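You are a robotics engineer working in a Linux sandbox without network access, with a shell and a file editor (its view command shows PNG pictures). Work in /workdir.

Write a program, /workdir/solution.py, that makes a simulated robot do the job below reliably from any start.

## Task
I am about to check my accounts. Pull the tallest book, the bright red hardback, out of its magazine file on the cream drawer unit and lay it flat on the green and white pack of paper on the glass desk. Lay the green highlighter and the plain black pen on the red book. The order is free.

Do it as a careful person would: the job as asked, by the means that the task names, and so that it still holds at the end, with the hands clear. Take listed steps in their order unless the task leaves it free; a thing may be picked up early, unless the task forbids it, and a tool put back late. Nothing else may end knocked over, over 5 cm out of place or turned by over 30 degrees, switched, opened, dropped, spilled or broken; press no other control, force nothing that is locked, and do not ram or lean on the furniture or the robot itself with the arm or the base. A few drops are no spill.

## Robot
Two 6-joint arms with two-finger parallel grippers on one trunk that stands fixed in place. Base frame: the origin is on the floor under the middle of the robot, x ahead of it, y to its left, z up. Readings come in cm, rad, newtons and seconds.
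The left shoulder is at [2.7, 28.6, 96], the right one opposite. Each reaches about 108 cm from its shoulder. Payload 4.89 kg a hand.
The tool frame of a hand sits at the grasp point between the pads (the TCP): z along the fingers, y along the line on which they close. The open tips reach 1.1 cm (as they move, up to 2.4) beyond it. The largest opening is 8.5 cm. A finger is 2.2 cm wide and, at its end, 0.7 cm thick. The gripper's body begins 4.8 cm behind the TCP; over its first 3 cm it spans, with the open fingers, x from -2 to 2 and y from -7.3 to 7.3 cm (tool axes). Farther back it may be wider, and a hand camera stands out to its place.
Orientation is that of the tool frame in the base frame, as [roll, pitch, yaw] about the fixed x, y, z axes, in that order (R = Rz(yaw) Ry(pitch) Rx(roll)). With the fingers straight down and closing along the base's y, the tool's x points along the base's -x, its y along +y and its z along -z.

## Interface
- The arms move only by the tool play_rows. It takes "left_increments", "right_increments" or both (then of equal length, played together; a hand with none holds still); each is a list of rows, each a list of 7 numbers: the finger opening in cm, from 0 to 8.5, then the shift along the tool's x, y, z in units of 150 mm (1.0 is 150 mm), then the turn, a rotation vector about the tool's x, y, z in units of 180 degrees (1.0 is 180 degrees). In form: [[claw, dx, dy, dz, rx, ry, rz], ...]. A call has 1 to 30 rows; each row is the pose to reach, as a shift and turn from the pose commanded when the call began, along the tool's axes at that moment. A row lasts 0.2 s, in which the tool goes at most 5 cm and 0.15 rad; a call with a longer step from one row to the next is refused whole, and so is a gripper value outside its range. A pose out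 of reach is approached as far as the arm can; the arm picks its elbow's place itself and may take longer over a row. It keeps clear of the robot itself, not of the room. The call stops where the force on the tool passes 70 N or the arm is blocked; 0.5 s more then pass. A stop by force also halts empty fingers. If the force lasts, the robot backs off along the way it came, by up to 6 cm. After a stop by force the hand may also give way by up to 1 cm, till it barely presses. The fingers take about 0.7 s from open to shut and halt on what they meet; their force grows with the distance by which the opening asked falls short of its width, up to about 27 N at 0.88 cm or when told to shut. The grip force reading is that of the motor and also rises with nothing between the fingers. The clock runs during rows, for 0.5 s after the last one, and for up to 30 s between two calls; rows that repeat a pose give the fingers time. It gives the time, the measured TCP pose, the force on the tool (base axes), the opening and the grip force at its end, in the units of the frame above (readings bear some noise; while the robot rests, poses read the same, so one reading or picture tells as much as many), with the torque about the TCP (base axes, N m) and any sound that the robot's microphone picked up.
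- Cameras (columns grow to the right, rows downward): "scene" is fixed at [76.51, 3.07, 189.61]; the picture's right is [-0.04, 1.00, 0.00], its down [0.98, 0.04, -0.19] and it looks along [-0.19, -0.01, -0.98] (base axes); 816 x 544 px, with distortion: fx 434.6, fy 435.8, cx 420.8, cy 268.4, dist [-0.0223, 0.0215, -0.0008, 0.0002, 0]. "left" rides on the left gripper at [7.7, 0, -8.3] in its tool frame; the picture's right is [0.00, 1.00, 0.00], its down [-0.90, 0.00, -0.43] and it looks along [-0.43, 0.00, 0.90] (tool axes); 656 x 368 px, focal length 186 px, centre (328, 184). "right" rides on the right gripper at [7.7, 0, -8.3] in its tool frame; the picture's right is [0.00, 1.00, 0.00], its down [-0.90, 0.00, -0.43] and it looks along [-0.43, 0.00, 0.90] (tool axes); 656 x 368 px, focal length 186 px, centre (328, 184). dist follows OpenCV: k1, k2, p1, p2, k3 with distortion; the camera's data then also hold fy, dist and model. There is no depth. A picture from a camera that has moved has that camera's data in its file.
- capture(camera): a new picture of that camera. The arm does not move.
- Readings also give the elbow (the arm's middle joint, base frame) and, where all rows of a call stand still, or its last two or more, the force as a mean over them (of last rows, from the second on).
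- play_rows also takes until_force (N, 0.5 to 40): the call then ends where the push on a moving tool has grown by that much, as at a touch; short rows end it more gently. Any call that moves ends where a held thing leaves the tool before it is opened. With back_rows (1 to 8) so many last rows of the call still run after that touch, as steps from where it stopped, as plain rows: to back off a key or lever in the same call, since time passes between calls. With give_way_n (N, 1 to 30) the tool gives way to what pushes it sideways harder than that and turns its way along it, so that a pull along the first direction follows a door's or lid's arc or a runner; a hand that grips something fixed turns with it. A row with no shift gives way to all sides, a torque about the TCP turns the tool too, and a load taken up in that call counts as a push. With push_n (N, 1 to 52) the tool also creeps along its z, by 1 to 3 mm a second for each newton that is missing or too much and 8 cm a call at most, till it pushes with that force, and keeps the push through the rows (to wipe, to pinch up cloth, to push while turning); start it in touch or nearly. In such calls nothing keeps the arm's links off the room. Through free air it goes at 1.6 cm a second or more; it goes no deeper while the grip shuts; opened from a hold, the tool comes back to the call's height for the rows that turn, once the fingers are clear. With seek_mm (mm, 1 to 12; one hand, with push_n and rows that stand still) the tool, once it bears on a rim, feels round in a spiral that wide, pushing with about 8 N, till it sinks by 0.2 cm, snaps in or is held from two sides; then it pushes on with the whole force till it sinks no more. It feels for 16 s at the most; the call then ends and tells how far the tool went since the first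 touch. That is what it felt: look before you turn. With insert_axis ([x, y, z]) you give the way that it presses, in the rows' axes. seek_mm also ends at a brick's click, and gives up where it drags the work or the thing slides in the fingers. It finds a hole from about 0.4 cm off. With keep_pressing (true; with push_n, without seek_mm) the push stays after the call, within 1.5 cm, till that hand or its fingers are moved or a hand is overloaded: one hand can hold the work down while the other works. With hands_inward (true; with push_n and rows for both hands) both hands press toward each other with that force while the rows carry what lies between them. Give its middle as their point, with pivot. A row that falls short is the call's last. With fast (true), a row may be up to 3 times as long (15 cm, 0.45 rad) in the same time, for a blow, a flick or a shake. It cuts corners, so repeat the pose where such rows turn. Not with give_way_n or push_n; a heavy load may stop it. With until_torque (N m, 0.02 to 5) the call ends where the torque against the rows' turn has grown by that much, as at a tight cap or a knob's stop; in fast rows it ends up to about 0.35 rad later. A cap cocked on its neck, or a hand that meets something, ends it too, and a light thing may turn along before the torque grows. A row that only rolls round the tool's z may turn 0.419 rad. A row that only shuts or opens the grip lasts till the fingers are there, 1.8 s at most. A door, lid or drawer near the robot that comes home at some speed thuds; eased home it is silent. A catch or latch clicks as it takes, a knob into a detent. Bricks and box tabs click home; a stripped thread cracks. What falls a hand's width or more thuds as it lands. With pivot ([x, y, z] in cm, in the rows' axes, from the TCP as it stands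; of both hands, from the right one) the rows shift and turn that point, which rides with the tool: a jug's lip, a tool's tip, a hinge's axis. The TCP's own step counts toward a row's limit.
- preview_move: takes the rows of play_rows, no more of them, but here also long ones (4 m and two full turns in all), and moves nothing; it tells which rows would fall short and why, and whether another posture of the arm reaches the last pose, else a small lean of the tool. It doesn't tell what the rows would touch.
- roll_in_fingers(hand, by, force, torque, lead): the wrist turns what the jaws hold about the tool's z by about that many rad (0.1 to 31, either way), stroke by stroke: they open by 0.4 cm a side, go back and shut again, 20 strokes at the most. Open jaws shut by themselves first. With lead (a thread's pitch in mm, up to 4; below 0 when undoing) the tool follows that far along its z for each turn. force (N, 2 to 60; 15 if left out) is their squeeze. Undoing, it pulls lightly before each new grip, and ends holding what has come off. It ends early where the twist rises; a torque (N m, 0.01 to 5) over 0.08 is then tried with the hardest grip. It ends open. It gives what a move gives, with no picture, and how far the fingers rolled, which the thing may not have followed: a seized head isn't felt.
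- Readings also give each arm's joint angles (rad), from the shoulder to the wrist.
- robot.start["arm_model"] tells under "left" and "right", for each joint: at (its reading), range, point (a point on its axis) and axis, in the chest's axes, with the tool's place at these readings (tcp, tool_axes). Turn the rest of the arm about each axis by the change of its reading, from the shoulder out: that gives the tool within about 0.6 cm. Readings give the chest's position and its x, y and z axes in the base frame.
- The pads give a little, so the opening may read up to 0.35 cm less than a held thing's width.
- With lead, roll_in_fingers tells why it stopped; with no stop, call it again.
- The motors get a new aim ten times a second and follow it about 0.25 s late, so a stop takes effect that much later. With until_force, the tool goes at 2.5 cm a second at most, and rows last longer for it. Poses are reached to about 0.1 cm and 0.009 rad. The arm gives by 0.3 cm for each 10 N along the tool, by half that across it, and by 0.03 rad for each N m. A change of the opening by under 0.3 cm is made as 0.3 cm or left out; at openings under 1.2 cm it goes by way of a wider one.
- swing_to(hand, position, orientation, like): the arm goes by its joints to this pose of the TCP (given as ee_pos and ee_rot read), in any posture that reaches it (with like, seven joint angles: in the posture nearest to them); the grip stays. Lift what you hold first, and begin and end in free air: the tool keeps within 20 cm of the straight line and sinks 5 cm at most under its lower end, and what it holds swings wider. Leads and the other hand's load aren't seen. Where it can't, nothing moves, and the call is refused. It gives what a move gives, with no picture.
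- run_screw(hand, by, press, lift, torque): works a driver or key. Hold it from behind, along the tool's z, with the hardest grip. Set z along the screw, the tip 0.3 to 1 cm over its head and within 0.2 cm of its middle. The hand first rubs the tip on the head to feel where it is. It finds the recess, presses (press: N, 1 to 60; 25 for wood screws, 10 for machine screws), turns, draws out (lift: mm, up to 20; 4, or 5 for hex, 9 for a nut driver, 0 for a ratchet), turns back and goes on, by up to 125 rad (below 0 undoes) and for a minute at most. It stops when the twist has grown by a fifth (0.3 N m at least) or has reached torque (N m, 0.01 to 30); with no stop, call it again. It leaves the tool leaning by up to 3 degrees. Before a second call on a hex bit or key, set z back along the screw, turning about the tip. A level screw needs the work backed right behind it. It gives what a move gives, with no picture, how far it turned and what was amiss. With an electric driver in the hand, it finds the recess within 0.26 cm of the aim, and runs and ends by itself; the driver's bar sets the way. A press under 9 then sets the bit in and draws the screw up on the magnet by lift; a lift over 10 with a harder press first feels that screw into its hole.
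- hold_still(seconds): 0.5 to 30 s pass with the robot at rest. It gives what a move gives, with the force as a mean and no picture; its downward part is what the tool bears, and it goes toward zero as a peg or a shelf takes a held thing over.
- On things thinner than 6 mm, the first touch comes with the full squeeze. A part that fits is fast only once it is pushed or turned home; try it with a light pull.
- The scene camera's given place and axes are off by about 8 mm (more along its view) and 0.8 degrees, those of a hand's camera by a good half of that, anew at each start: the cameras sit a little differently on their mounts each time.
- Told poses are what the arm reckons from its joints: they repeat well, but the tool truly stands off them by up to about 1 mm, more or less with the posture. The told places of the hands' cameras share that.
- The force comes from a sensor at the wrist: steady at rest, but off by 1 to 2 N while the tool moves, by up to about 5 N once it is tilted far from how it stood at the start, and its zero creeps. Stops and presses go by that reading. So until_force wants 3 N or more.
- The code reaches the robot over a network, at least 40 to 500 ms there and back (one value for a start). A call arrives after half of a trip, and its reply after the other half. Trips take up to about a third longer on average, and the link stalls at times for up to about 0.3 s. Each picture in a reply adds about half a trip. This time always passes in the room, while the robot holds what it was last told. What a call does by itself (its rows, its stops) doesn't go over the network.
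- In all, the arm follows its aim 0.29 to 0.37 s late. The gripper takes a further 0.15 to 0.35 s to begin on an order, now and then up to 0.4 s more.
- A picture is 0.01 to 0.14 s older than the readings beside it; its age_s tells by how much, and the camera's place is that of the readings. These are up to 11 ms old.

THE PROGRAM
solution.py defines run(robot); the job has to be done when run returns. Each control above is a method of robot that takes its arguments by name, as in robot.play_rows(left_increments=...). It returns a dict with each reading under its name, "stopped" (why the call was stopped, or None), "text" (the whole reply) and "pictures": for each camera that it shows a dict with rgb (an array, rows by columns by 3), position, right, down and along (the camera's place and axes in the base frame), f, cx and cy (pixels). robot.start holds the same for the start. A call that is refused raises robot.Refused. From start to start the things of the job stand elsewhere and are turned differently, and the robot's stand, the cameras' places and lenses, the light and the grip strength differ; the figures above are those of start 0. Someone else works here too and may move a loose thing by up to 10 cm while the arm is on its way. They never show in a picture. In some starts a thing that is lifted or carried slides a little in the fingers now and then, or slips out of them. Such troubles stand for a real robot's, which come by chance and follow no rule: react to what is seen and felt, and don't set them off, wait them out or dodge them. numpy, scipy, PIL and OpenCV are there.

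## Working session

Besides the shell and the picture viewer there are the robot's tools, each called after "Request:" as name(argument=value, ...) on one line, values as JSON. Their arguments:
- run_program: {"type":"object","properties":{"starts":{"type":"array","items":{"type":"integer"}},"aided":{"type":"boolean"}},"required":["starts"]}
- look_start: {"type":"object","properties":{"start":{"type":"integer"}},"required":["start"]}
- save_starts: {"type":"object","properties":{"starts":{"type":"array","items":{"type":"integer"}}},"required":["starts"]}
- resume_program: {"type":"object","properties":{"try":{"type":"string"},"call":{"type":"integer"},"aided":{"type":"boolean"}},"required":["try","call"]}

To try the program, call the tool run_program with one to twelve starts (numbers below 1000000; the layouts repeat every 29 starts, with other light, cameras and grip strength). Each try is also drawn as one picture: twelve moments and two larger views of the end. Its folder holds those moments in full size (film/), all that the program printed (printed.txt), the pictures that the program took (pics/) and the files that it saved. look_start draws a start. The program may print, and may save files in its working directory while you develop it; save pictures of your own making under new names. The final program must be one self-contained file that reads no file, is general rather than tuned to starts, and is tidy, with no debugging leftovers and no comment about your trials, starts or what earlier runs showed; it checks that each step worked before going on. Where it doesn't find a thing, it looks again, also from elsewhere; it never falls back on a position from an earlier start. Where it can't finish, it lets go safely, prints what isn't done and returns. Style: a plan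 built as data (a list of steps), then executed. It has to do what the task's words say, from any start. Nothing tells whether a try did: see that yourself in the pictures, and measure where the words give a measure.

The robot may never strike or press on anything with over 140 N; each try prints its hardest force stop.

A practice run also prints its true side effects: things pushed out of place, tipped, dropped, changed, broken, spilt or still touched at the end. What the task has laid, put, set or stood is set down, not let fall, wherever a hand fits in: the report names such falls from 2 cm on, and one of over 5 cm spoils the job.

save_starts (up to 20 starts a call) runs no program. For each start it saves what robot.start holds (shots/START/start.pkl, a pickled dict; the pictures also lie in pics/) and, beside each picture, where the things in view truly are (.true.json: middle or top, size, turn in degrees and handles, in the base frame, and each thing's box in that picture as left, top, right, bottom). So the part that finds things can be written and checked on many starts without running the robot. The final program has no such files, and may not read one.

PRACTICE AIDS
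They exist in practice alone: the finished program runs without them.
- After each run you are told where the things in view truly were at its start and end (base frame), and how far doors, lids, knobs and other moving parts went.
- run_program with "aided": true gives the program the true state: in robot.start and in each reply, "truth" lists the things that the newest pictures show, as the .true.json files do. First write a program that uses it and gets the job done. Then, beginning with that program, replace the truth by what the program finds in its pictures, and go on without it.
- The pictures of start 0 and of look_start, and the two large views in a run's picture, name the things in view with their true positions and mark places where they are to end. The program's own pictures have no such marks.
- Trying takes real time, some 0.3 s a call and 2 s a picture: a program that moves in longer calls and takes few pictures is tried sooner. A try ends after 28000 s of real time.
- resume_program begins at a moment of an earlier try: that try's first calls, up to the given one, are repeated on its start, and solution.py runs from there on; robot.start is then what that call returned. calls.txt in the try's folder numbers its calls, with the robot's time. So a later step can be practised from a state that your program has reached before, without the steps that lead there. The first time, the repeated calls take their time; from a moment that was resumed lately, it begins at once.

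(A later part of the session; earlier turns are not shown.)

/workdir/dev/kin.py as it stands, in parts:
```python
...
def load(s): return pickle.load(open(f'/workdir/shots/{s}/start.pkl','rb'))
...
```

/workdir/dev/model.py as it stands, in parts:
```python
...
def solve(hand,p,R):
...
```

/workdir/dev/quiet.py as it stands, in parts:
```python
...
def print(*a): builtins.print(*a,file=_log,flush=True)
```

```bash
cd /workdir; cat dev/model.py dev/vis.py dev/sheet.py
```

```text
import numpy as np
from scipy.spatial.transform import Rotation as Rot
np.set_printoptions(precision=2,suppress=True,linewidth=200)
UP=np.array([0,0,1.])
def frame(z,x):
    z=np.array(z,float); z/=np.linalg.norm(z); x=np.array(x,float); x-=z*(x@z); x/=np.linalg.norm(x)
    return np.column_stack([x,np.cross(z,x),z])
def rotv(v): return Rot.from_rotvec(v).as_matrix()
def solve(hand,p,R):
    m=np.array([1,1 if hand=='right' else -1,1.])
    x,z=R[:,0]*m,R[:,2]*m; base=np.array([6,-42,96.])
    W=p*m-24.2*z; w=W-base
    rho=np.hypot(w[0],w[1])
    q1=np.arctan2(w[1],w[0])-np.arcsin(min(1,13.4/rho))
    e=np.array([np.cos(q1),np.sin(q1),0]); l=np.cross(UP,e)
    q6=np.arccos(z@l); phi=np.arctan2(z@e,-z[2]); d=np.cos(phi)*e+np.sin(phi)*UP
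    v=w-10*d; a,b=v@e,v[2]; r=np.hypot(a,b)
    c=(r*r-42.5**2-39.2**2)/(2*42.5*39.2)
    q4=np.arccos(np.clip(c,-1,1)); q2=np.arctan2(a,b)-np.arctan2(39.2*np.sin(q4),42.5+39.2*np.cos(q4))
    q5=(phi+q2+q4+1.3)%(2*np.pi)-1.3
    q7=np.arctan2(np.cross(-d,x)@z,-d@x)
    el=base+42.5*(np.sin(q2)*e+np.cos(q2)*UP); w1=W-10*d
    segs=[(base+13.8*l,el+13.8*l,6),(el+13.8*l,el-1*l,6),(el+.7*l,w1-12.7*l,4.5),(w1-14.5*l,w1+1.5*l,4.2),(w1-2*d,W,4.2),(W-2.5*z,W+10.5*z,4.)]
    S=np.vstack([np.c_[np.linspace(a,b,n)*m,np.full(n,rad)] for (a,b,rad),n in zip(segs,[8,4,12,6,4,5])])
    return np.array([q1,q2,0,q4,q5,q6,q7]),81.7-r,S
def hand_balls(g):
    h=g/2; pts=[]
    for s in(-1,1):
        for x in (-.75,.75): pts+=[(x,s*(h+.35),z,.4) for z in (1.95,.8,-.6)]
        k=np.array([s*(5.4+.14*g),-6.3-.2*g]); j=np.array([s*(h+1.5),-2.3])
        for x in(-.9,.9): pts+=[(x,*(j+(k-j)*t),.9) for t in np.linspace(0,1,5)]
        pts+=[(0,s*2,-7.5,2.3)]
    pts+=[(0,0,-11.5,3.8),(8.3,0,-9.6,2.),(5.5,0,-11,1.),(-4.3,0,-9.4,1.7),(-4.3,0,-11,1.7)]
    return np.array(pts)
def box(x0,x1,y0,y1,z0,z1): return (np.array([x0+x1,y0+y1,z0+z1])/2,np.eye(3),np.array([x1-x0,y1-y0,z1-z0])/2)
def bdist(S,b):
    c,R,h=b; q=np.abs((S[:,:3]-c)@R)-h
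    return np.linalg.norm(np.maximum(q,0),axis=1)+np.minimum(q.max(1),0)-S[:,3]
def room(ox,oy):
    o=np.array([ox,oy,0])
    t=np.radians(61); yaw=np.radians(-115); Rt=rotv([0,0,yaw])@rotv([t,0,0])
    r=dict(desk=box(25.5,100,-1,140,78,80),unit=box(60,103,-30,-2,0,69),filelow=box(77,102,-25,-4.9,69,85.3),books=box(77.8,102,-25,-4.9,69,101),
      tablet=(np.array([99.5,10.4,94.1]),Rt,np.array([11,15,1])),monitor=box(90,100,32,95,85,128),mouse=box(57,69,43,51,80,84.2),phone=box(66,84,19,33,80,81),wall=box(108,130,-100,100,0,250))
    r={k:(v[0]+o,v[1],v[2]) for k,v in r.items()}
    r['beam']=box(-10,18,-55,55,70,79.75); r['mast']=box(-10,-4,-3,3,80,200); r['lbase']=box(-3,14,22,50,80,103)
    return r
def check(hand,p,R,g,rm):
    q,sl,S=solve(hand,p,R); H=hand_balls(g); H=np.c_[p+H[:,:3]@R.T,H[:,3]]
    A=np.vstack([S,H]); d={k:bdist(A,b).min() for k,b in rm.items()}
    ks=sorted(d,key=d.get)[:2]
    return q,sl,' '.join('%s %.1f'%(k,d[k]) for k in ks)
import numpy as np, cv2, pickle
def project(pic,P):
    d=np.asarray(P,float)-pic['position']
    z=d@pic['along']; z=np.where(z>1e-3,z,np.nan)
    x=d@pic['right']/z; y=d@pic['down']/z
    if 'dist' in pic:
        k1,k2,p1,p2,k3=pic['dist']; r2=x*x+y*y; k=1+r2*(k1+r2*(k2+r2*k3))
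        x,y=x*k+2*p1*x*y+p2*(r2+2*x*x), y*k+p1*(r2+2*y*y)+2*p2*x*y
    return np.stack([pic['f']*x+pic['cx']-.5,pic.get('fy',pic['f'])*y+pic['cy']-.5],-1)
def ortho(pic,o,a,b,na,nb,res,grid=5):
    A,Bb=np.meshgrid(np.arange(int(na/res))*res,np.arange(int(nb/res))*res)
    P=np.array(o)+A[...,None]*np.array(a)+Bb[...,None]*np.array(b)
    uv=np.nan_to_num(project(pic,P),nan=-9).astype(np.float32)
    im=cv2.remap(pic['rgb'][:,:,::-1].copy(),uv[...,0],uv[...,1],cv2.INTER_CUBIC)
    if grid:
        ov=im.copy()
        for t in np.arange(0,na,grid):
            cv2.line(ov,(int(t/res),0),(int(t/res),im.shape[0]),(255,255,0),1); cv2.putText(im,'%g'%((np.array(o)+t*np.array(a))@np.abs(a)),(int(t/res)+1,12),0,.4,(0,0,255),1)
        for t in np.arange(0,nb,grid):
            cv2.line(ov,(0,int(t/res)),(im.shape[1],int(t/res)),(255,255,0),1); cv2.putText(im,'%g'%((np.array(o)+t*np.array(b))@np.abs(b)),(0,int(t/res)+12),0,.4,(0,0,255),1)
        im=cv2.addWeighted(im,.75,ov,.25,0)
    return im
import sys,pickle,cv2,numpy as np,glob,os
run=sys.argv[1]; names=sys.argv[2].split(','); cols=int(sys.argv[3]) if len(sys.argv)>3 else 2
ims=[]
for n in names:
    f=f'{run}/{n}.pkl'
    if os.path.exists(f): im=list(pickle.load(open(f,'rb'))['pictures'].values())[0]['rgb'][:,:,::-1].copy()
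    else: im=cv2.imread(sorted(glob.glob(f'{run}/pics/{n}*.png')+glob.glob(f'{run}/film/{n}*s.png'))[0])
    s=min(656/im.shape[1],(368 if len(sys.argv)<5 else 440)/im.shape[0]); im=cv2.resize(im,None,fx=s,fy=s,interpolation=cv2.INTER_AREA)
    o=np.zeros((368 if len(sys.argv)<5 else 440,656,3),np.uint8); o[:im.shape[0],:im.shape[1]]=im[:o.shape[0],:656]
    cv2.putText(o,n,(5,20),0,.7,(0,0,255),2); ims.append(o)
while len(ims)%cols: ims.append(ims[0]*0)
cv2.imwrite('/workdir/v/a.jpg',np.vstack([np.hstack(ims[i:i+cols]) for i in range(0,len(ims),cols)]),[1,92])
```

```bash
cd /workdir/dev; cat > s2.py <<'E'
import sys,pickle,cv2,numpy as np
D=pickle.load(open(f'/workdir/runs/{sys.argv[1]}/data.pkl','rb'))
ims=[]
for k in sys.argv[2].split(','):
    im=list(D[k]['pictures'].values())[0]['rgb'][:,:,::-1].copy()
    im=cv2.resize(im,(656,368)) if im.shape[1]!=656 else im
    cv2.putText(im,k,(5,20),0,.7,(0,0,255),2); ims.append(im)
c=3
while len(ims)%c: ims.append(ims[0]*0)
cv2.imwrite('/workdir/v/a.jpg',np.vstack([np.hstack(ims[i:i+c]) for i in range(0,len(ims),c)]),[1,92])
E
python3 s2.py 009_start15 L0,L1,L2,L3,R0,R1,R2,R3,book,highl,plain,scene; python3 - <<'E'
import pickle
D=pickle.load(open('/workdir/runs/009_start15/data.pkl','rb'))
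print({k:v for k,v in D['R0']['pictures']['right'].items() if k!='rgb'})
for t in D['start']['truth']: print(t)
E
```

```text
{'position': array([ 47.64, -30.76, 122.73]), 'right': array([-0.9655,  0.2604,  0.003 ]), 'down': array([0.2135, 0.785 , 0.5815]), 'along': array([ 0.1491,  0.5621, -0.8135]), 'f': 186.1, 'cx': 328.0, 'cy': 184.0, 'age_s': 0.035}
{'name': 'red hardback notebook', 'centre': [89.0, -7.8, 86.4], 'size': [21.7, 34.3, 1.6], 'yaw': 0.0, 'tilt': 90, 'foot_top_z': [69.3, 103.6]}
{'name': 'ream of paper', 'centre': [49.5, 10.5, 82.6], 'size': [30.0, 21.2, 5.2], 'yaw': 73.0, 'tilt': 0, 'foot_top_z': [80.0, 85.2]}
{'name': 'plain black pen', 'centre': [73.1, -10.5, 69.7], 'size': [14.2, 1.2, 1.4], 'yaw': 82.0, 'tilt': 0, 'foot_top_z': [69.0, 70.3]}
{'name': 'highlighter', 'centre': [78.6, 12.3, 80.8], 'size': [12.2, 1.7, 1.7], 'yaw': -175.0, 'tilt': 0, 'foot_top_z': [80.0, 81.7]}
```

View /workdir/v/a.jpg

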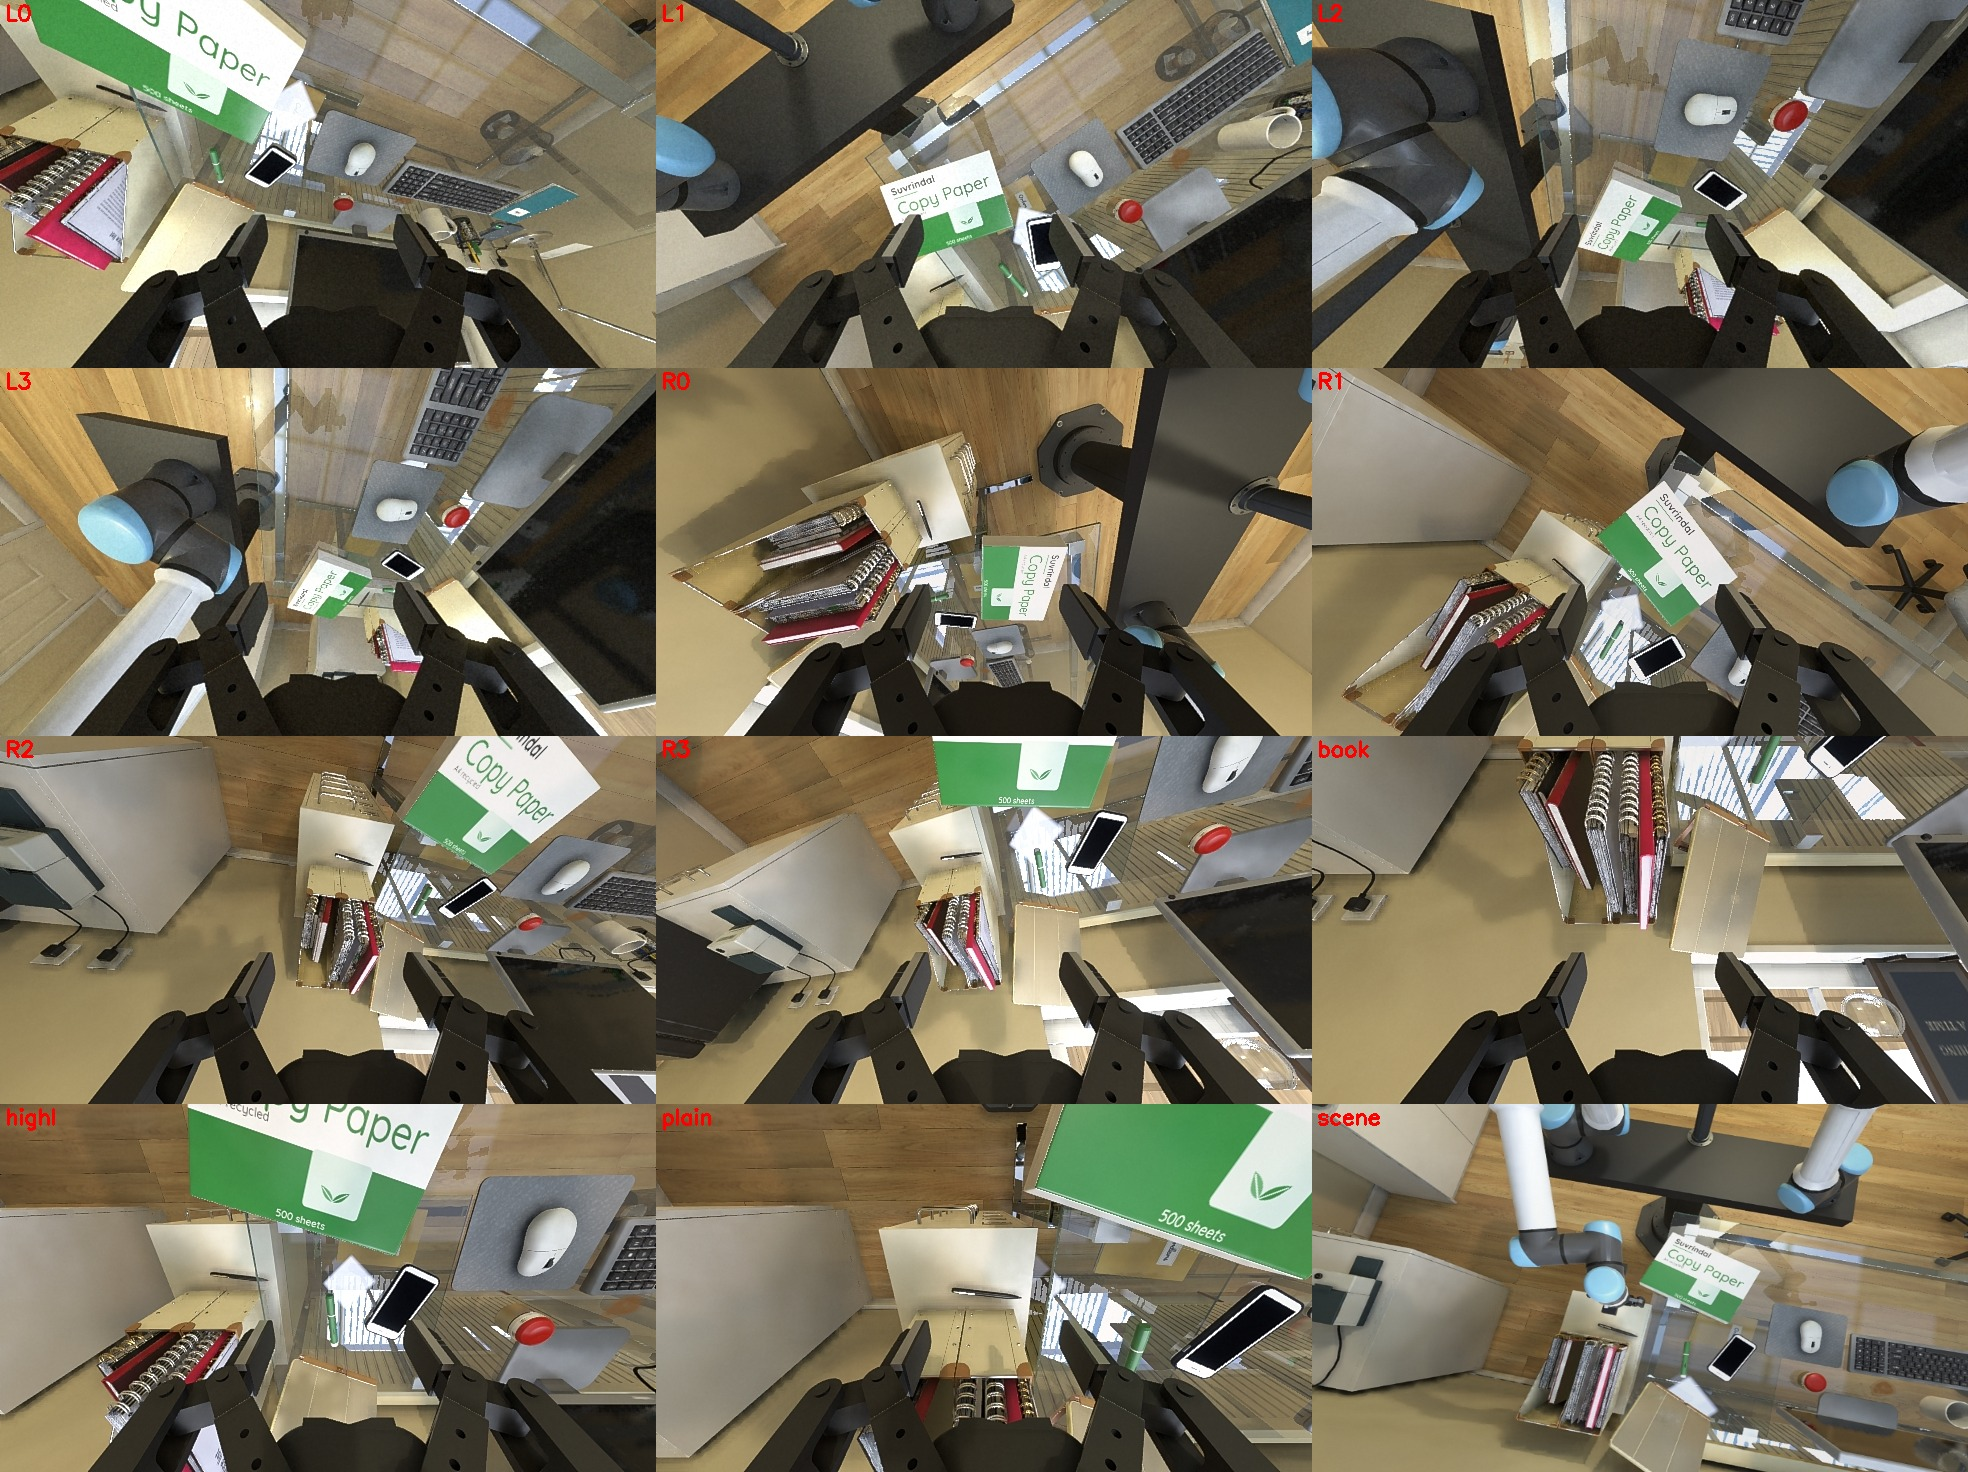

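```bash
cd /workdir/dev; cat > cal.py <<'E'
import numpy as np, cv2, pickle, glob, time, itertools
from scipy.spatial.transform import Rotation as Rot
from scipy.optimize import least_squares
np.set_printoptions(precision=2,suppress=True,linewidth=200)
def rotv(v): return Rot.from_rotvec(v).as_matrix()
class View:
    def __init__(s,pic):
        s.rgb=pic['rgb']; s.pic=pic
        s.p0=np.array(pic['position'],float); s.R0=np.column_stack([pic['right'],pic['down'],pic['along']])
        s.f=np.array([pic['f'],pic.get('fy',pic['f'])]); s.c=np.array([pic['cx'],pic['cy']])-.5; s.dist=pic.get('dist')
        s.correct(np.zeros(6))
    def correct(s,m): s.p=s.p0+s.R0@m[:3]; s.R=s.R0@rotv(m[3:]); return s
    def project(s,P):
        d=(np.asarray(P,float)-s.p)@s.R; z=np.where(d[...,2]>1e-3,d[...,2],np.nan); x=d[...,0]/z; y=d[...,1]/z
        if s.dist is not None:
            k1,k2,p1,p2,k3=s.dist; r2=x*x+y*y; k=1+r2*(k1+r2*(k2+r2*k3))
            x,y=x*k+2*p1*x*y+p2*(r2+2*x*x), y*k+p1*(r2+2*y*y)+2*p2*x*y
        return np.stack([x,y],-1)*s.f+s.c
    def sample(s,P,img=None):
        uv=np.nan_to_num(s.project(P),nan=-9).clip(-9,2000).astype(np.float32)
        return cv2.remap(s.rgb if img is None else img,uv[...,0],uv[...,1],cv2.INTER_LINEAR)
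def selfmask():
    m=np.full((368,656),255,np.uint8)
    cv2.fillPoly(m,[np.array([(50,368),(150,262),(205,235),(245,200),(285,200),(285,295),(371,295),(371,200),(411,200),(451,235),(506,262),(606,368)])],0)
    return m
def feats(v):
    res=.2
    X,Y=np.meshgrid(np.arange(15,110,res),np.arange(-45,70,res),indexing='ij'); P=np.dstack([X,Y,np.full_like(X,82)])
    g=cv2.cvtColor(v.sample(P),cv2.COLOR_RGB2GRAY); m=cv2.erode(v.sample(P,selfmask()),np.ones((9,9)))
    k,d=cv2.SIFT_create(1500,contrastThreshold=.025).detectAndCompute(g,m)
    pt=np.array([q.pt for q in k])-.25; W=np.c_[15+pt[:,1]*res,-45+pt[:,0]*res,np.full(len(pt),82)]
    r=(W-v.p)@v.R; return r/np.linalg.norm(r,axis=1)[:,None],d
def calibrate(views,verbose=False):
    F=[feats(v) for v in views]; pairs=[]
    for i,j in itertools.combinations(range(len(views)),2):
        ms=[a for a,b in cv2.BFMatcher().knnMatch(F[i][1],F[j][1],k=2) if a.distance<.8*b.distance]
        pairs.append((i,j,F[i][0][[a.queryIdx for a in ms]],F[j][0][[a.trainIdx for a in ms]]))
    def misses(m,pairs):
        out=[]
        for v in views: v.correct(m)
        for i,j,a,b in pairs:
            a=a@views[i].R.T; b=b@views[j].R.T; t=views[j].p-views[i].p
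            out.append(np.cross(a,b)@t/np.hypot(np.linalg.norm(np.cross(t,a),axis=1),np.linalg.norm(np.cross(t,b),axis=1)))
        return out
    m=np.zeros(6); prior=np.array([.5,.5,.7,.008,.008,.008])
    for gate in(.04,.012,.005,.004):
        keep=[(i,j,a[abs(e)<gate],b[abs(e)<gate]) for (i,j,a,b),e in zip(pairs,misses(m,pairs))]
        r=least_squares(lambda x:np.r_[np.concatenate(misses(x*prior,keep))/(gate/3),x],m/prior,loss='soft_l1'); m=r.x*prior
    e=np.concatenate(misses(m,keep))
    sd=np.sqrt(np.diag(np.linalg.inv(r.jac.T@r.jac)))*prior
    if verbose: print('   n',[len(k[2]) for k in keep],'rms px %.2f'%(e.std()*186),'m',m[:3],np.degrees(m[3:]),'sd',sd[:3],np.degrees(sd[3:]))
    return m
def load(run):
    D=pickle.load(open(run+'/data.pkl','rb'))
    V={k:View(list(r['pictures'].values())[0]) for k,r in D.items() if k!='start'}
    T={t['name'].split()[0]:t for t in D['start']['truth']}
    return D,V,T
if __name__=='__main__':
    out={}
    for run in sorted(glob.glob('../runs/009_*')):
        D,V,T=load(run); t=time.time(); print(run)
        mr=calibrate([V[k] for k in('R0','R1','R2','R3')],True)
        m2=calibrate([V[k] for k in('R0','R1','R2','R3','book','highl','plain')],True)
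        ml=calibrate([V[k] for k in('L0','L1','L2','L3')],True)
        out[run]=(mr,ml,m2); print(time.time()-t)
    pickle.dump(out,open('cal.pkl','wb'))
E
python3 cal.py
```

```text
../runs/009_start12
   n [30, 67, 12, 84, 45, 30] rms px 0.26 m [-0.02 -0.58  0.49] [-0.06  0.23  0.43] sd [0.06 0.06 0.06] [0.06 0.05 0.06]
   n [36, 63, 14, 1, 16, 12, 80, 59, 10, 39, 15, 39, 1, 39, 24, 2, 76, 25, 1, 1, 31] rms px 0.25 m [ 0.01 -0.37  0.57] [0.22 0.16 0.28] sd [0.03 0.02 0.02] [0.02 0.02 0.02]
   n [41, 22, 14, 41, 18, 57] rms px 0.27 m [0.1  0.17 0.51] [-0.34  0.19 -0.27] sd [0.07 0.07 0.05] [0.08 0.07 0.16]
1.5741987228393555
../runs/009_start13
   n [28, 58, 3, 34, 53, 12] rms px 0.30 m [-0.08  0.07 -0.38] [-0.21  0.31  0.17] sd [0.09 0.06 0.08] [0.07 0.07 0.08]
   n [30, 57, 3, 4, 12, 8, 29, 47, 6, 18, 2, 16, 5, 14, 15, 4, 43, 3, 0, 1, 3] rms px 0.33 m [ 0.17 -0.   -0.47] [-0.17  0.18  0.14] sd [0.03 0.03 0.03] [0.03 0.03 0.03]
   n [20, 13, 5, 25, 14, 69] rms px 0.28 m [-0.29 -0.03 -0.72] [0.01 0.15 0.31] sd [0.06 0.09 0.06] [0.09 0.07 0.13]
1.5770082473754883
../runs/009_start14
   n [14, 49, 9, 18, 50, 17] rms px 0.29 m [-0.11 -0.38 -0.23] [ 0.27  0.29 -0.35] sd [0.06 0.08 0.09] [0.09 0.06 0.08]
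   n [14, 40, 8, 0, 8, 9, 26, 41, 4, 11, 18, 28, 5, 31, 27, 1, 25, 20, 1, 0, 19] rms px 0.26 m [ 0.15 -0.28 -0.34] [ 0.37  0.13 -0.36] sd [0.04 0.03 0.04] [0.03 0.03 0.03]
   n [34, 25, 14, 40, 29, 66] rms px 0.26 m [-0.24 -0.05 -0.31] [-0.19 -0.24  0.69] sd [0.05 0.07 0.05] [0.08 0.06 0.1 ]
1.5854201316833496
../runs/009_start15
   n [19, 40, 8, 26, 44, 27] rms px 0.29 m [-0.62  0.03 -0.24] [ 0.27 -0.44  0.21] sd [0.1  0.08 0.1 ] [0.09 0.08 0.09]
   n [17, 54, 9, 1, 16, 5, 27, 42, 7, 19, 9, 28, 12, 32, 14, 5, 30, 10, 0, 1, 4] rms px 0.32 m [-0.5   0.16 -0.28] [ 0.52 -0.49  0.13] sd [0.03 0.04 0.04] [0.03 0.03 0.03]
   n [26, 15, 12, 25, 19, 69] rms px 0.26 m [-0.13  0.12 -0.66] [ 0.38 -0.02  0.26] sd [0.05 0.08 0.06] [0.07 0.06 0.09]
1.6485204696655273
../runs/009_start16
   n [10, 46, 6, 29, 47, 20] rms px 0.29 m [-0.3   0.1   0.62] [-0.19 -0.06 -0.19] sd [0.06 0.07 0.08] [0.07 0.06 0.07]
   n [13, 42, 6, 0, 3, 9, 29, 57, 2, 24, 5, 21, 3, 20, 13, 2, 52, 12, 1, 0, 12] rms px 0.31 m [-0.29  0.17  0.68] [-0.11 -0.06 -0.27] sd [0.04 0.03 0.05] [0.03 0.03 0.04]
   n [38, 29, 19, 51, 22, 76] rms px 0.24 m [-0.36 -0.09  0.71] [-0.05 -0.32  0.68] sd [0.04 0.07 0.04] [0.07 0.06 0.08]
1.4023642539978027
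../runs/009_start17
   n [16, 54, 13, 37, 49, 24] rms px 0.30 m [ 0.18 -0.63 -0.89] [-0.24 -0.53 -0.11] sd [0.05 0.06 0.07] [0.07 0.05 0.07]
   n [17, 55, 12, 4, 15, 12, 35, 49, 12, 32, 13, 27, 4, 39, 15, 10, 40, 17, 3, 0, 18] rms px 0.30 m [-0.29 -0.45 -0.56] [-0.1  -0.21 -0.17] sd [0.04 0.03 0.04] [0.03 0.03 0.03]
   n [43, 29, 15, 61, 30, 73] rms px 0.27 m [ 0.58 -0.05  0.32] [-0.15 -0.09  0.1 ] sd [0.04 0.08 0.04] [0.08 0.06 0.1 ]
1.6650309562683105
../runs/009_start18
   n [25, 62, 11, 37, 57, 37] rms px 0.26 m [-0.39  0.44 -0.07] [ 0.04  0.27 -0.43] sd [0.04 0.03 0.05] [0.04 0.04 0.04]
   n [24, 80, 18, 1, 22, 12, 40, 50, 7, 31, 19, 28, 5, 28, 15, 8, 40, 15, 1, 1, 15] rms px 0.27 m [-0.35  0.07 -0.37] [-0.51  0.25 -0.  ] sd [0.03 0.03 0.03] [0.03 0.03 0.03]
   n [33, 17, 10, 40, 22, 62] rms px 0.28 m [0.1  0.07 0.31] [-0.38  0.28  0.11] sd [0.06 0.1  0.05] [0.09 0.07 0.11]
1.6364054679870605
../runs/009_start19
   n [20, 60, 14, 26, 59, 33] rms px 0.31 m [-0.23  0.42  0.71] [0.33 0.08 0.18] sd [0.06 0.06 0.08] [0.07 0.05 0.06]
   n [14, 68, 17, 2, 12, 4, 17, 60, 2, 20, 0, 23, 4, 32, 4, 1, 39, 2, 0, 1, 3] rms px 0.31 m [-0.27  0.34  0.46] [0.15 0.12 0.41] sd [0.04 0.03 0.06] [0.04 0.03 0.04]
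   n [47, 29, 16, 53, 21, 57] rms px 0.26 m [ 0.04 -0.24 -0.71] [-0.33 -0.07 -0.07] sd [0.05 0.07 0.04] [0.07 0.06 0.09]
1.6114764213562012
../runs/009_start20
   n [19, 39, 5, 59, 45, 36] rms px 0.24 m [-0.3   0.44  0.2 ] [ 0.54  0.16 -0.07] sd [0.08 0.08 0.07] [0.09 0.06 0.06]
   n [21, 42, 6, 1, 6, 15, 67, 56, 1, 23, 7, 26, 1, 23, 13, 1, 83, 12, 3, 1, 12] rms px 0.26 m [-0.4   0.33  0.22] [ 0.36  0.21 -0.01] sd [0.03 0.02 0.03] [0.03 0.03 0.03]
   n [16, 15, 17, 23, 10, 49] rms px 0.29 m [-0.19  0.07 -0.61] [0.16 0.2  1.02] sd [0.07 0.08 0.08] [0.07 0.08 0.13]
1.4478263854980469
../runs/009_start21
   n [7, 39, 7, 19, 30, 21] rms px 0.29 m [-0.08 -0.19 -0.84] [-0.09  0.07  0.15] sd [0.1  0.08 0.11] [0.07 0.07 0.08]
   n [5, 36, 7, 4, 6, 6, 10, 26, 5, 5, 1, 28, 11, 26, 16, 17, 23, 7, 0, 0, 1] rms px 0.31 m [-0.53 -0.11 -0.36] [-0.13  0.23  0.09] sd [0.03 0.05 0.04] [0.05 0.03 0.03]
   n [39, 29, 14, 41, 24, 66] rms px 0.26 m [-0.44 -0.12 -0.42] [ 0.22  0.01 -0.34] sd [0.04 0.08 0.05] [0.09 0.07 0.1 ]
1.587026834487915
../runs/009_start23
   n [26, 41, 17, 49, 65, 42] rms px 0.31 m [-0.17  0.34 -0.01] [ 1.04 -0.51 -1.12] sd [0.07 0.04 0.06] [0.04 0.06 0.05]
   n [26, 40, 19, 2, 14, 10, 48, 74, 8, 37, 4, 50, 8, 49, 15, 10, 58, 11, 0, 3, 5] rms px 0.27 m [-0.28 -0.33 -0.46] [ 0.1  -0.34 -0.5 ] sd [0.03 0.03 0.03] [0.03 0.03 0.02]
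   n [36, 25, 13, 27, 19, 70] rms px 0.26 m [ 0.11 -0.28 -0.51] [-0.01 -0.03 -0.16] sd [0.05 0.09 0.06] [0.08 0.07 0.1 ]
1.5305750370025635
../runs/009_start24
   n [30, 52, 13, 71, 72, 43] rms px 0.27 m [ 0.03 -0.08  0.53] [-0.04  0.07 -0.1 ] sd [0.07 0.06 0.07] [0.07 0.05 0.06]
   n [23, 62, 17, 1, 18, 9, 69, 70, 10, 37, 8, 43, 12, 40, 20, 5, 45, 11, 1, 3, 13] rms px 0.29 m [ 0.05 -0.31  0.41] [-0.28  0.09  0.07] sd [0.03 0.02 0.03] [0.02 0.02 0.02]
   n [31, 30, 7, 35, 11, 65] rms px 0.25 m [-0.21 -0.09  1.62] [-0.37  0.19  0.3 ] sd [0.05 0.08 0.05] [0.09 0.07 0.1 ]
1.5426769256591797
```

```bash
cd /workdir/dev; cat > cal2.py <<'E'
from cal import *
def match(views):
    F=[feats(v) for v in views]; pairs=[]
    for i,j in itertools.combinations(range(len(views)),2):
        ms=[a for a,b in cv2.BFMatcher().knnMatch(F[i][1],F[j][1],k=2) if a.distance<.8*b.distance]
        pairs.append((i,j,F[i][0][[a.queryIdx for a in ms]],F[j][0][[a.trainIdx for a in ms]]))
    return pairs
def misses(views,m,pairs):
    out=[]
    for v in views: v.correct(m[:6])
    def lens(a):
        if len(m)==6: return a
        x=a[:,:2]/a[:,2:]; x=x*(1+m[6]+m[7]*(x*x).sum(1)[:,None]); a=np.c_[x,np.ones(len(x))]; return a/np.linalg.norm(a,axis=1)[:,None]
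    for i,j,a,b in pairs:
        a=lens(a)@views[i].R.T; b=lens(b)@views[j].R.T; t=views[j].p-views[i].p
        out.append(np.cross(a,b)@t/np.hypot(np.linalg.norm(np.cross(t,a),axis=1),np.linalg.norm(np.cross(t,b),axis=1)))
    return np.concatenate(out)
def fit(views,pairs,prior):
    x=np.zeros(len(prior))
    for s in(.012,.008,.005,.003,.002,.002,.0015,.0015,.0015):
        e=misses(views,x*prior,pairs); J=np.column_stack([(misses(views,(x+d)*prior,pairs)-e)/1e-3 for d in np.eye(len(x))*1e-3])
        for k in range(10):
            r=e+J@(dx if k else 0*x); w=1/(1+(r/(2*s))**2)**2/.003**2
            dx=-np.linalg.solve(J.T*w@J+np.eye(len(x)),J.T*w@e+x)
        x=x+dx
    e=misses(views,x*prior,pairs); m=x*prior
    print('   in',(abs(e)<.003).sum(),(abs(e)<.01).sum(),len(e),'m',m[:3],np.degrees(m[3:6]),m[6:]*100)
    return m
if __name__=='__main__':
  for run in sorted(glob.glob('../runs/009_*')):
    D,V,T=load(run); print(run)
    P=np.array([.5,.5,.7,.008,.008,.008])
    for keys in(('R0','R1','R2','R3'),('R0','R1','R2','R3','book','highl','plain')):
        vs=[V[k].correct(np.zeros(6)) for k in keys]; pr=match(vs); fit(vs,pr,P); fit(vs,pr,np.r_[P,.01,.005])
E
python3 cal2.py
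```

```text
../runs/009_start12
   in 256 314 517 m [ 0.12 -0.32  0.54] [0.26 0.07 0.25] []
   in 257 314 517 m [ 0.1  -0.35  0.56] [0.21 0.08 0.29] [0.06 0.05]
   in 541 655 1429 m [ 0.1  -0.35  0.55] [0.23 0.09 0.26] []
   in 541 656 1429 m [ 0.1  -0.36  0.57] [0.2  0.09 0.29] [0.02 0.08]
../runs/009_start13
   in 163 224 478 m [-0.57  0.24 -0.09] [-0.18  0.58  0.24] []
   in 166 225 478 m [-0.32  0.12 -0.63] [-0.2   0.46  0.14] [-0.66 -0.32]
   in 304 422 1350 m [-0.18  0.05 -0.36] [-0.29  0.34  0.3 ] []
   in 303 421 1350 m [-0.19  0.05 -0.38] [-0.29  0.36  0.31] [ 0.04 -0.08]
../runs/009_start14
   in 147 182 447 m [-0.06 -0.38 -0.3 ] [ 0.22  0.23 -0.26] []
   in 147 182 447 m [-0.05 -0.39 -0.31] [ 0.22  0.22 -0.27] [-0.03  0.01]
   in 321 411 1395 m [-0.01 -0.28 -0.34] [ 0.31  0.21 -0.3 ] []
   in 318 411 1395 m [-0.   -0.3  -0.37] [ 0.35  0.24 -0.36] [-0.03 -0.21]
../runs/009_start15
   in 150 207 472 m [-0.96  0.23  0.04] [ 0.41 -0.23  0.18] []
   in 151 208 472 m [-0.95  0.19 -0.14] [ 0.38 -0.21  0.19] [-0.14 -0.23]
   in 283 410 1587 m [-0.64  0.1  -0.31] [ 0.32 -0.4   0.26] []
   in 283 412 1587 m [-0.82  0.28 -0.24] [ 0.45 -0.34  0.32] [-0.   -0.22]
../runs/009_start16
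   in 141 179 320 m [-0.27  0.12  0.58] [-0.19 -0.1  -0.17] []
   in 141 179 320 m [-0.25  0.1   0.51] [-0.19 -0.11 -0.19] [-0.17  0.03]
   in 282 367 856 m [-0.31  0.12  0.65] [-0.15 -0.02 -0.24] []
   in 284 363 856 m [-0.37  0.16  0.84] [-0.12 -0.02 -0.21] [0.29 0.11]
../runs/009_start17
   in 178 224 514 m [-0.21 -0.37 -0.59] [-0.04 -0.3  -0.15] []
   in 177 224 514 m [-0.26 -0.35 -0.46] [-0.05 -0.28 -0.12] [0.17 0.08]
   in 388 515 1504 m [-0.3  -0.4  -0.47] [-0.02 -0.24 -0.22] []
   in 386 515 1504 m [-0.31 -0.4  -0.45] [-0.03 -0.24 -0.2 ] [0.07 0.04]
../runs/009_start18
   in 221 279 598 m [-0.6   0.3  -0.12] [-0.21  0.45 -0.21] []
   in 223 283 598 m [-0.62  0.52  0.15] [ 0.04  0.43 -0.31] [0.09 0.25]
   in 437 574 1638 m [-0.38  0.06 -0.4 ] [-0.53  0.27  0.01] []
   in 439 577 1638 m [-0.5   0.11 -0.48] [-0.48  0.37  0.01] [-0.16 -0.23]
../runs/009_start19
   in 169 251 517 m [-0.65  0.64  0.47] [0.31 0.44 0.4 ] []
   in 182 251 517 m [-0.46  0.55  0.02] [0.39 0.25 0.11] [-1.25 -0.59]
   in 306 413 1483 m [-0.12  0.29  0.58] [0.16 0.02 0.23] []
   in 310 426 1483 m [-0.05  0.18 -0.05] [0.04 0.05 0.3 ] [-0.7 -0.4]
../runs/009_start20
   in 192 230 359 m [-0.24  0.32  0.1 ] [ 0.37  0.12 -0.01] []
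   in 192 229 359 m [-0.25  0.32  0.08] [0.38 0.13 0.  ] [ 0.09 -0.16]
   in 380 473 923 m [-0.33  0.28  0.13] [ 0.31  0.18 -0.  ] []
   in 386 473 923 m [-0.41  0.29  0.27] [ 0.33  0.24 -0.01] [ 0.23 -0.08]
../runs/009_start21
   in 117 160 422 m [-0.28 -0.07 -0.66] [-0.07  0.13  0.16] []
   in 111 159 422 m [ 0.08 -0.19 -0.36] [-0.03 -0.1   0.16] [0.58 0.38]
   in 229 332 1507 m [-0.45 -0.21 -0.48] [-0.21  0.24  0.12] []
   in 233 332 1507 m [-0.51 -0.17 -0.31] [-0.18  0.23  0.14] [0.11 0.1 ]
../runs/009_start23
   in 238 289 634 m [-0.22 -0.3  -0.41] [ 0.22 -0.37 -0.62] []
   in 240 288 634 m [-0.33 -0.21  0.31] [ 0.16 -0.37 -0.37] [1.5  0.41]
   in 449 570 1901 m [-0.22 -0.37 -0.48] [ 0.11 -0.35 -0.53] []
   in 450 571 1901 m [-0.26 -0.36 -0.37] [ 0.1  -0.35 -0.49] [0.2  0.09]
../runs/009_start24
   in 261 321 608 m [-0.07 -0.01  0.6 ] [ 0.02  0.13 -0.1 ] []
   in 261 322 608 m [ 0.05 -0.23  0.22] [-0.17  0.11 -0.12] [-0.58 -0.18]
   in 466 617 1639 m [ 0.16 -0.27  0.39] [-0.25 -0.02  0.02] []
   in 468 612 1639 m [ 0.11 -0.29  0.17] [-0.27  0.06  0.03] [-0.47 -0.12]
```

```bash
cd /workdir/dev; cat > cal3.py <<'E'
from cal import *
def hd(a): return np.array([np.cos(np.radians(a)),np.sin(np.radians(a)),0])
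SM=selfmask(); SM[:2]=SM[-2:]=0; SM[:,:2]=SM[:,-2:]=0
def plane(c,yaw,la,lb,res):
    A,B=np.meshgrid(np.arange(-la,la+1e-6,res),np.arange(-lb,lb+1e-6,res))
    return np.array(c)+A[...,None]*hd(yaw)+B[...,None]*hd(yaw+90)
def photo(views,c,yaw,verbose=True):
    P=plane(c,yaw,14,9.8,.14); prior=np.array([.5,.5,.7,.008,.008,.008])
    gr=[v.rgb[...,0].astype(np.float32) for v in views]
    x=np.zeros(6)
    for s in(8,4,2,1.5):
        ok=np.array([cv2.erode(v.correct(x*prior).sample(P,SM),np.ones((9,9)))>250 for v in views],np.float32)
        def bl(a,s): return cv2.GaussianBlur(a,(0,0),s)
        def res(x):
            I=[]
            for v,g,o in zip(views,gr,ok):
                a=v.correct(x*prior).sample(P,g); wb=lambda a,s:bl(a*o,s)/(bl(o,s)+1e-6)
                d=wb(a,s)-wb(a,3*s); I.append(d/np.sqrt(wb(d*d,12)+25))
            I=np.array(I); mean=(I*ok).sum(0)/np.maximum(ok.sum(0),1)
            return np.r_[((I-mean)*ok)[:,::2,::2].ravel(),x]
        for it in range(3):
            r=res(x); J=np.column_stack([(res(x+d)-res(x-d))/.2 for d in np.eye(6)*.1])
            x=x-np.linalg.lstsq(J,r,rcond=None)[0]
    m=x*prior
    for v in views: v.correct(m)
    if verbose: print('   cover',ok.mean((1,2)),'rms %.2f'%np.sqrt((r**2).sum()/ok.sum()*4),'m',m[:3],np.degrees(m[3:]))
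    return m
if __name__=='__main__':
  ims=[];out={}
  for run in sorted(glob.glob('../runs/009_*')):
    D,V,T=load(run); print(run); t=time.time()
    c=np.r_[T['ream']['centre'][:2],85.2]; yaw=T['ream']['yaw']
    photo([V[k] for k in('R0','R1','R2','R3')],c,yaw)
    mr=photo([V[k] for k in('R0','R1','R2','R3','highl','plain')],c,yaw)
    ml=photo([V[k] for k in('L0','L1','L2','L3')],c,yaw); print(time.time()-t)
    out[run]=(mr,ml)
    P=plane(c,yaw,17,12.6,.1)
    for k in('R0','L2'):
        im=V[k].sample(P); cv2.rectangle(im,(20,20),(320,232),(255,0,0),1); ims.append(im[::-1,:,::-1])
  pickle.dump(out,open('cal.pkl','wb'))
  cv2.imwrite('../v/a.jpg',np.vstack([np.hstack(ims[i:i+6]) for i in range(0,24,6)]))
E
python3 cal3.py
```

```text
../runs/009_start12
   cover [0.8  0.82 1.   0.53] rms 0.15 m [ 0.02 -0.31  0.51] [0.16 0.15 0.42]
   cover [0.8  0.82 1.   0.53 0.72 0.44] rms 0.16 m [ 0.16 -0.33  0.38] [0.11 0.05 0.38]
   cover [0.74 0.59 0.98 1.  ] rms 0.22 m [0.   0.02 0.49] [-0.5   0.25 -0.21]
9.029515504837036
../runs/009_start13
   cover [0.67 0.76 0.96 0.34] rms 0.13 m [-0.22  0.06 -0.41] [-0.36  0.39  0.46]
   cover [0.67 0.76 0.96 0.34 0.62 0.12] rms 0.14 m [-0.2   0.13 -0.41] [-0.31  0.35  0.45]
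   cover [0.72 0.73 0.9  1.  ] rms 0.20 m [-0.26  0.03 -0.58] [-0.04  0.21  0.  ]
8.87406301498413
../runs/009_start14
   cover [0.59 0.69 0.92 0.39] rms 0.16 m [-0.14 -0.35 -0.22] [ 0.17  0.25 -0.17]
   cover [0.6  0.7  0.92 0.4  0.61 0.57] rms 0.17 m [ 0.18 -0.2  -0.52] [ 0.25  0.02 -0.27]
   cover [0.74 0.96 0.86 0.97] rms 0.17 m [-0.27  0.05 -0.25] [-0.32 -0.04  0.11]
8.910639524459839
../runs/009_start15
   cover [0.67 0.8  0.91 0.43] rms 0.16 m [-0.67  0.24 -0.3 ] [ 0.36 -0.53  0.48]
   cover [0.68 0.8  0.91 0.43 0.62 0.27] rms 0.16 m [-0.64  0.25 -0.39] [ 0.35 -0.47  0.43]
   cover [0.68 0.67 0.87 1.  ] rms 0.21 m [-0.03  0.26 -0.45] [ 0.4   0.06 -0.14]
8.615994691848755
../runs/009_start16
   cover [0.75 0.68 1.   0.53] rms 0.16 m [-0.43  0.17  0.62] [-0.21  0.02 -0.13]
   cover [0.75 0.68 1.   0.53 0.62 0.25] rms 0.18 m [-0.45  0.25  0.63] [-0.14  0.03 -0.16]
   cover [0.9  0.9  0.83 0.78] rms 0.17 m [-0.39 -0.04  0.63] [-0.13 -0.24  0.41]
8.915797710418701
../runs/009_start17
   cover [0.58 0.68 0.9  0.39] rms 0.14 m [-0.48 -0.39 -0.4 ] [-0.02 -0.11 -0.06]
   cover [0.58 0.68 0.9  0.39 0.75 0.35] rms 0.16 m [-0.37 -0.38 -0.49] [-0.03 -0.21 -0.06]
   cover [0.74 0.96 0.84 0.98] rms 0.18 m [ 0.49 -0.06  0.25] [-0.08 -0.07  0.41]
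8.628312349319458
../runs/009_start18
   cover [0.64 0.72 0.93 0.32] rms 0.17 m [-0.45  0.2  -0.28] [-0.41  0.27  0.07]
   cover [0.64 0.72 0.93 0.33 0.57 0.28] rms 0.17 m [-0.4   0.08 -0.36] [-0.52  0.26  0.08]
   cover [0.72 0.77 0.86 1.  ] rms 0.19 m [ 0.08 -0.06  0.3 ] [-0.57  0.3   0.01]
9.399044513702393
../runs/009_start19
   cover [0.77 0.86 0.99 0.58] rms 0.14 m [-0.22  0.25  0.57] [0.09 0.14 0.26]
   cover [0.78 0.86 0.99 0.58 0.57 0.01] rms 0.14 m [-0.12  0.24  0.49] [0.07 0.05 0.25]
   cover [0.86 0.86 0.86 0.88] rms 0.22 m [ 0.08  0.08 -0.69] [-0.08  0.03 -0.23]
9.28861117362976
../runs/009_start20
   cover [0.77 0.84 0.96 0.48] rms 0.15 m [-0.34  0.32  0.08] [0.24 0.2  0.08]
   cover [0.77 0.84 0.96 0.48 0.67 0.22] rms 0.17 m [-0.28  0.33  0.05] [0.25 0.15 0.06]
   cover [0.74 0.62 0.93 1.  ] rms 0.24 m [-0.02  0.24 -0.35] [0.06 0.33 0.08]
9.665114641189575
../runs/009_start21
   cover [0.54 0.49 0.91 0.32] rms 0.16 m [-0.61 -0.03 -0.36] [-0.12  0.28  0.29]
   cover [0.55 0.5  0.92 0.33 0.6  0.07] rms 0.17 m [-0.51 -0.02 -0.49] [-0.11  0.24  0.25]
   cover [0.82 0.95 0.91 0.96] rms 0.16 m [-0.5   0.07 -0.48] [ 0.33  0.11 -0.49]
9.367812633514404
../runs/009_start23
   cover [0.82 0.79 1.   0.6 ] rms 0.17 m [-0.16 -0.33 -0.61] [-0.04 -0.46 -0.38]
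   cover [0.82 0.79 1.   0.6  0.91 0.16] rms 0.17 m [-0.2  -0.22 -0.58] [ 0.06 -0.42 -0.41]
   cover [0.84 0.62 1.   1.  ] rms 0.21 m [ 0.09 -0.29 -0.55] [-0.07  0.   -0.14]
9.347031593322754
../runs/009_start24
   cover [0.8  0.83 1.   0.5 ] rms 0.15 m [ 0.1  -0.32  0.35] [-0.4   0.04  0.15]
   cover [0.8  0.83 1.   0.5  0.91 0.25] rms 0.15 m [ 0.15 -0.29  0.31] [-0.38 -0.    0.12]
   cover [0.71 0.6  0.98 1.  ] rms 0.22 m [-0.42 -0.13  1.56] [-0.43  0.39  0.42]
8.80643105506897
```

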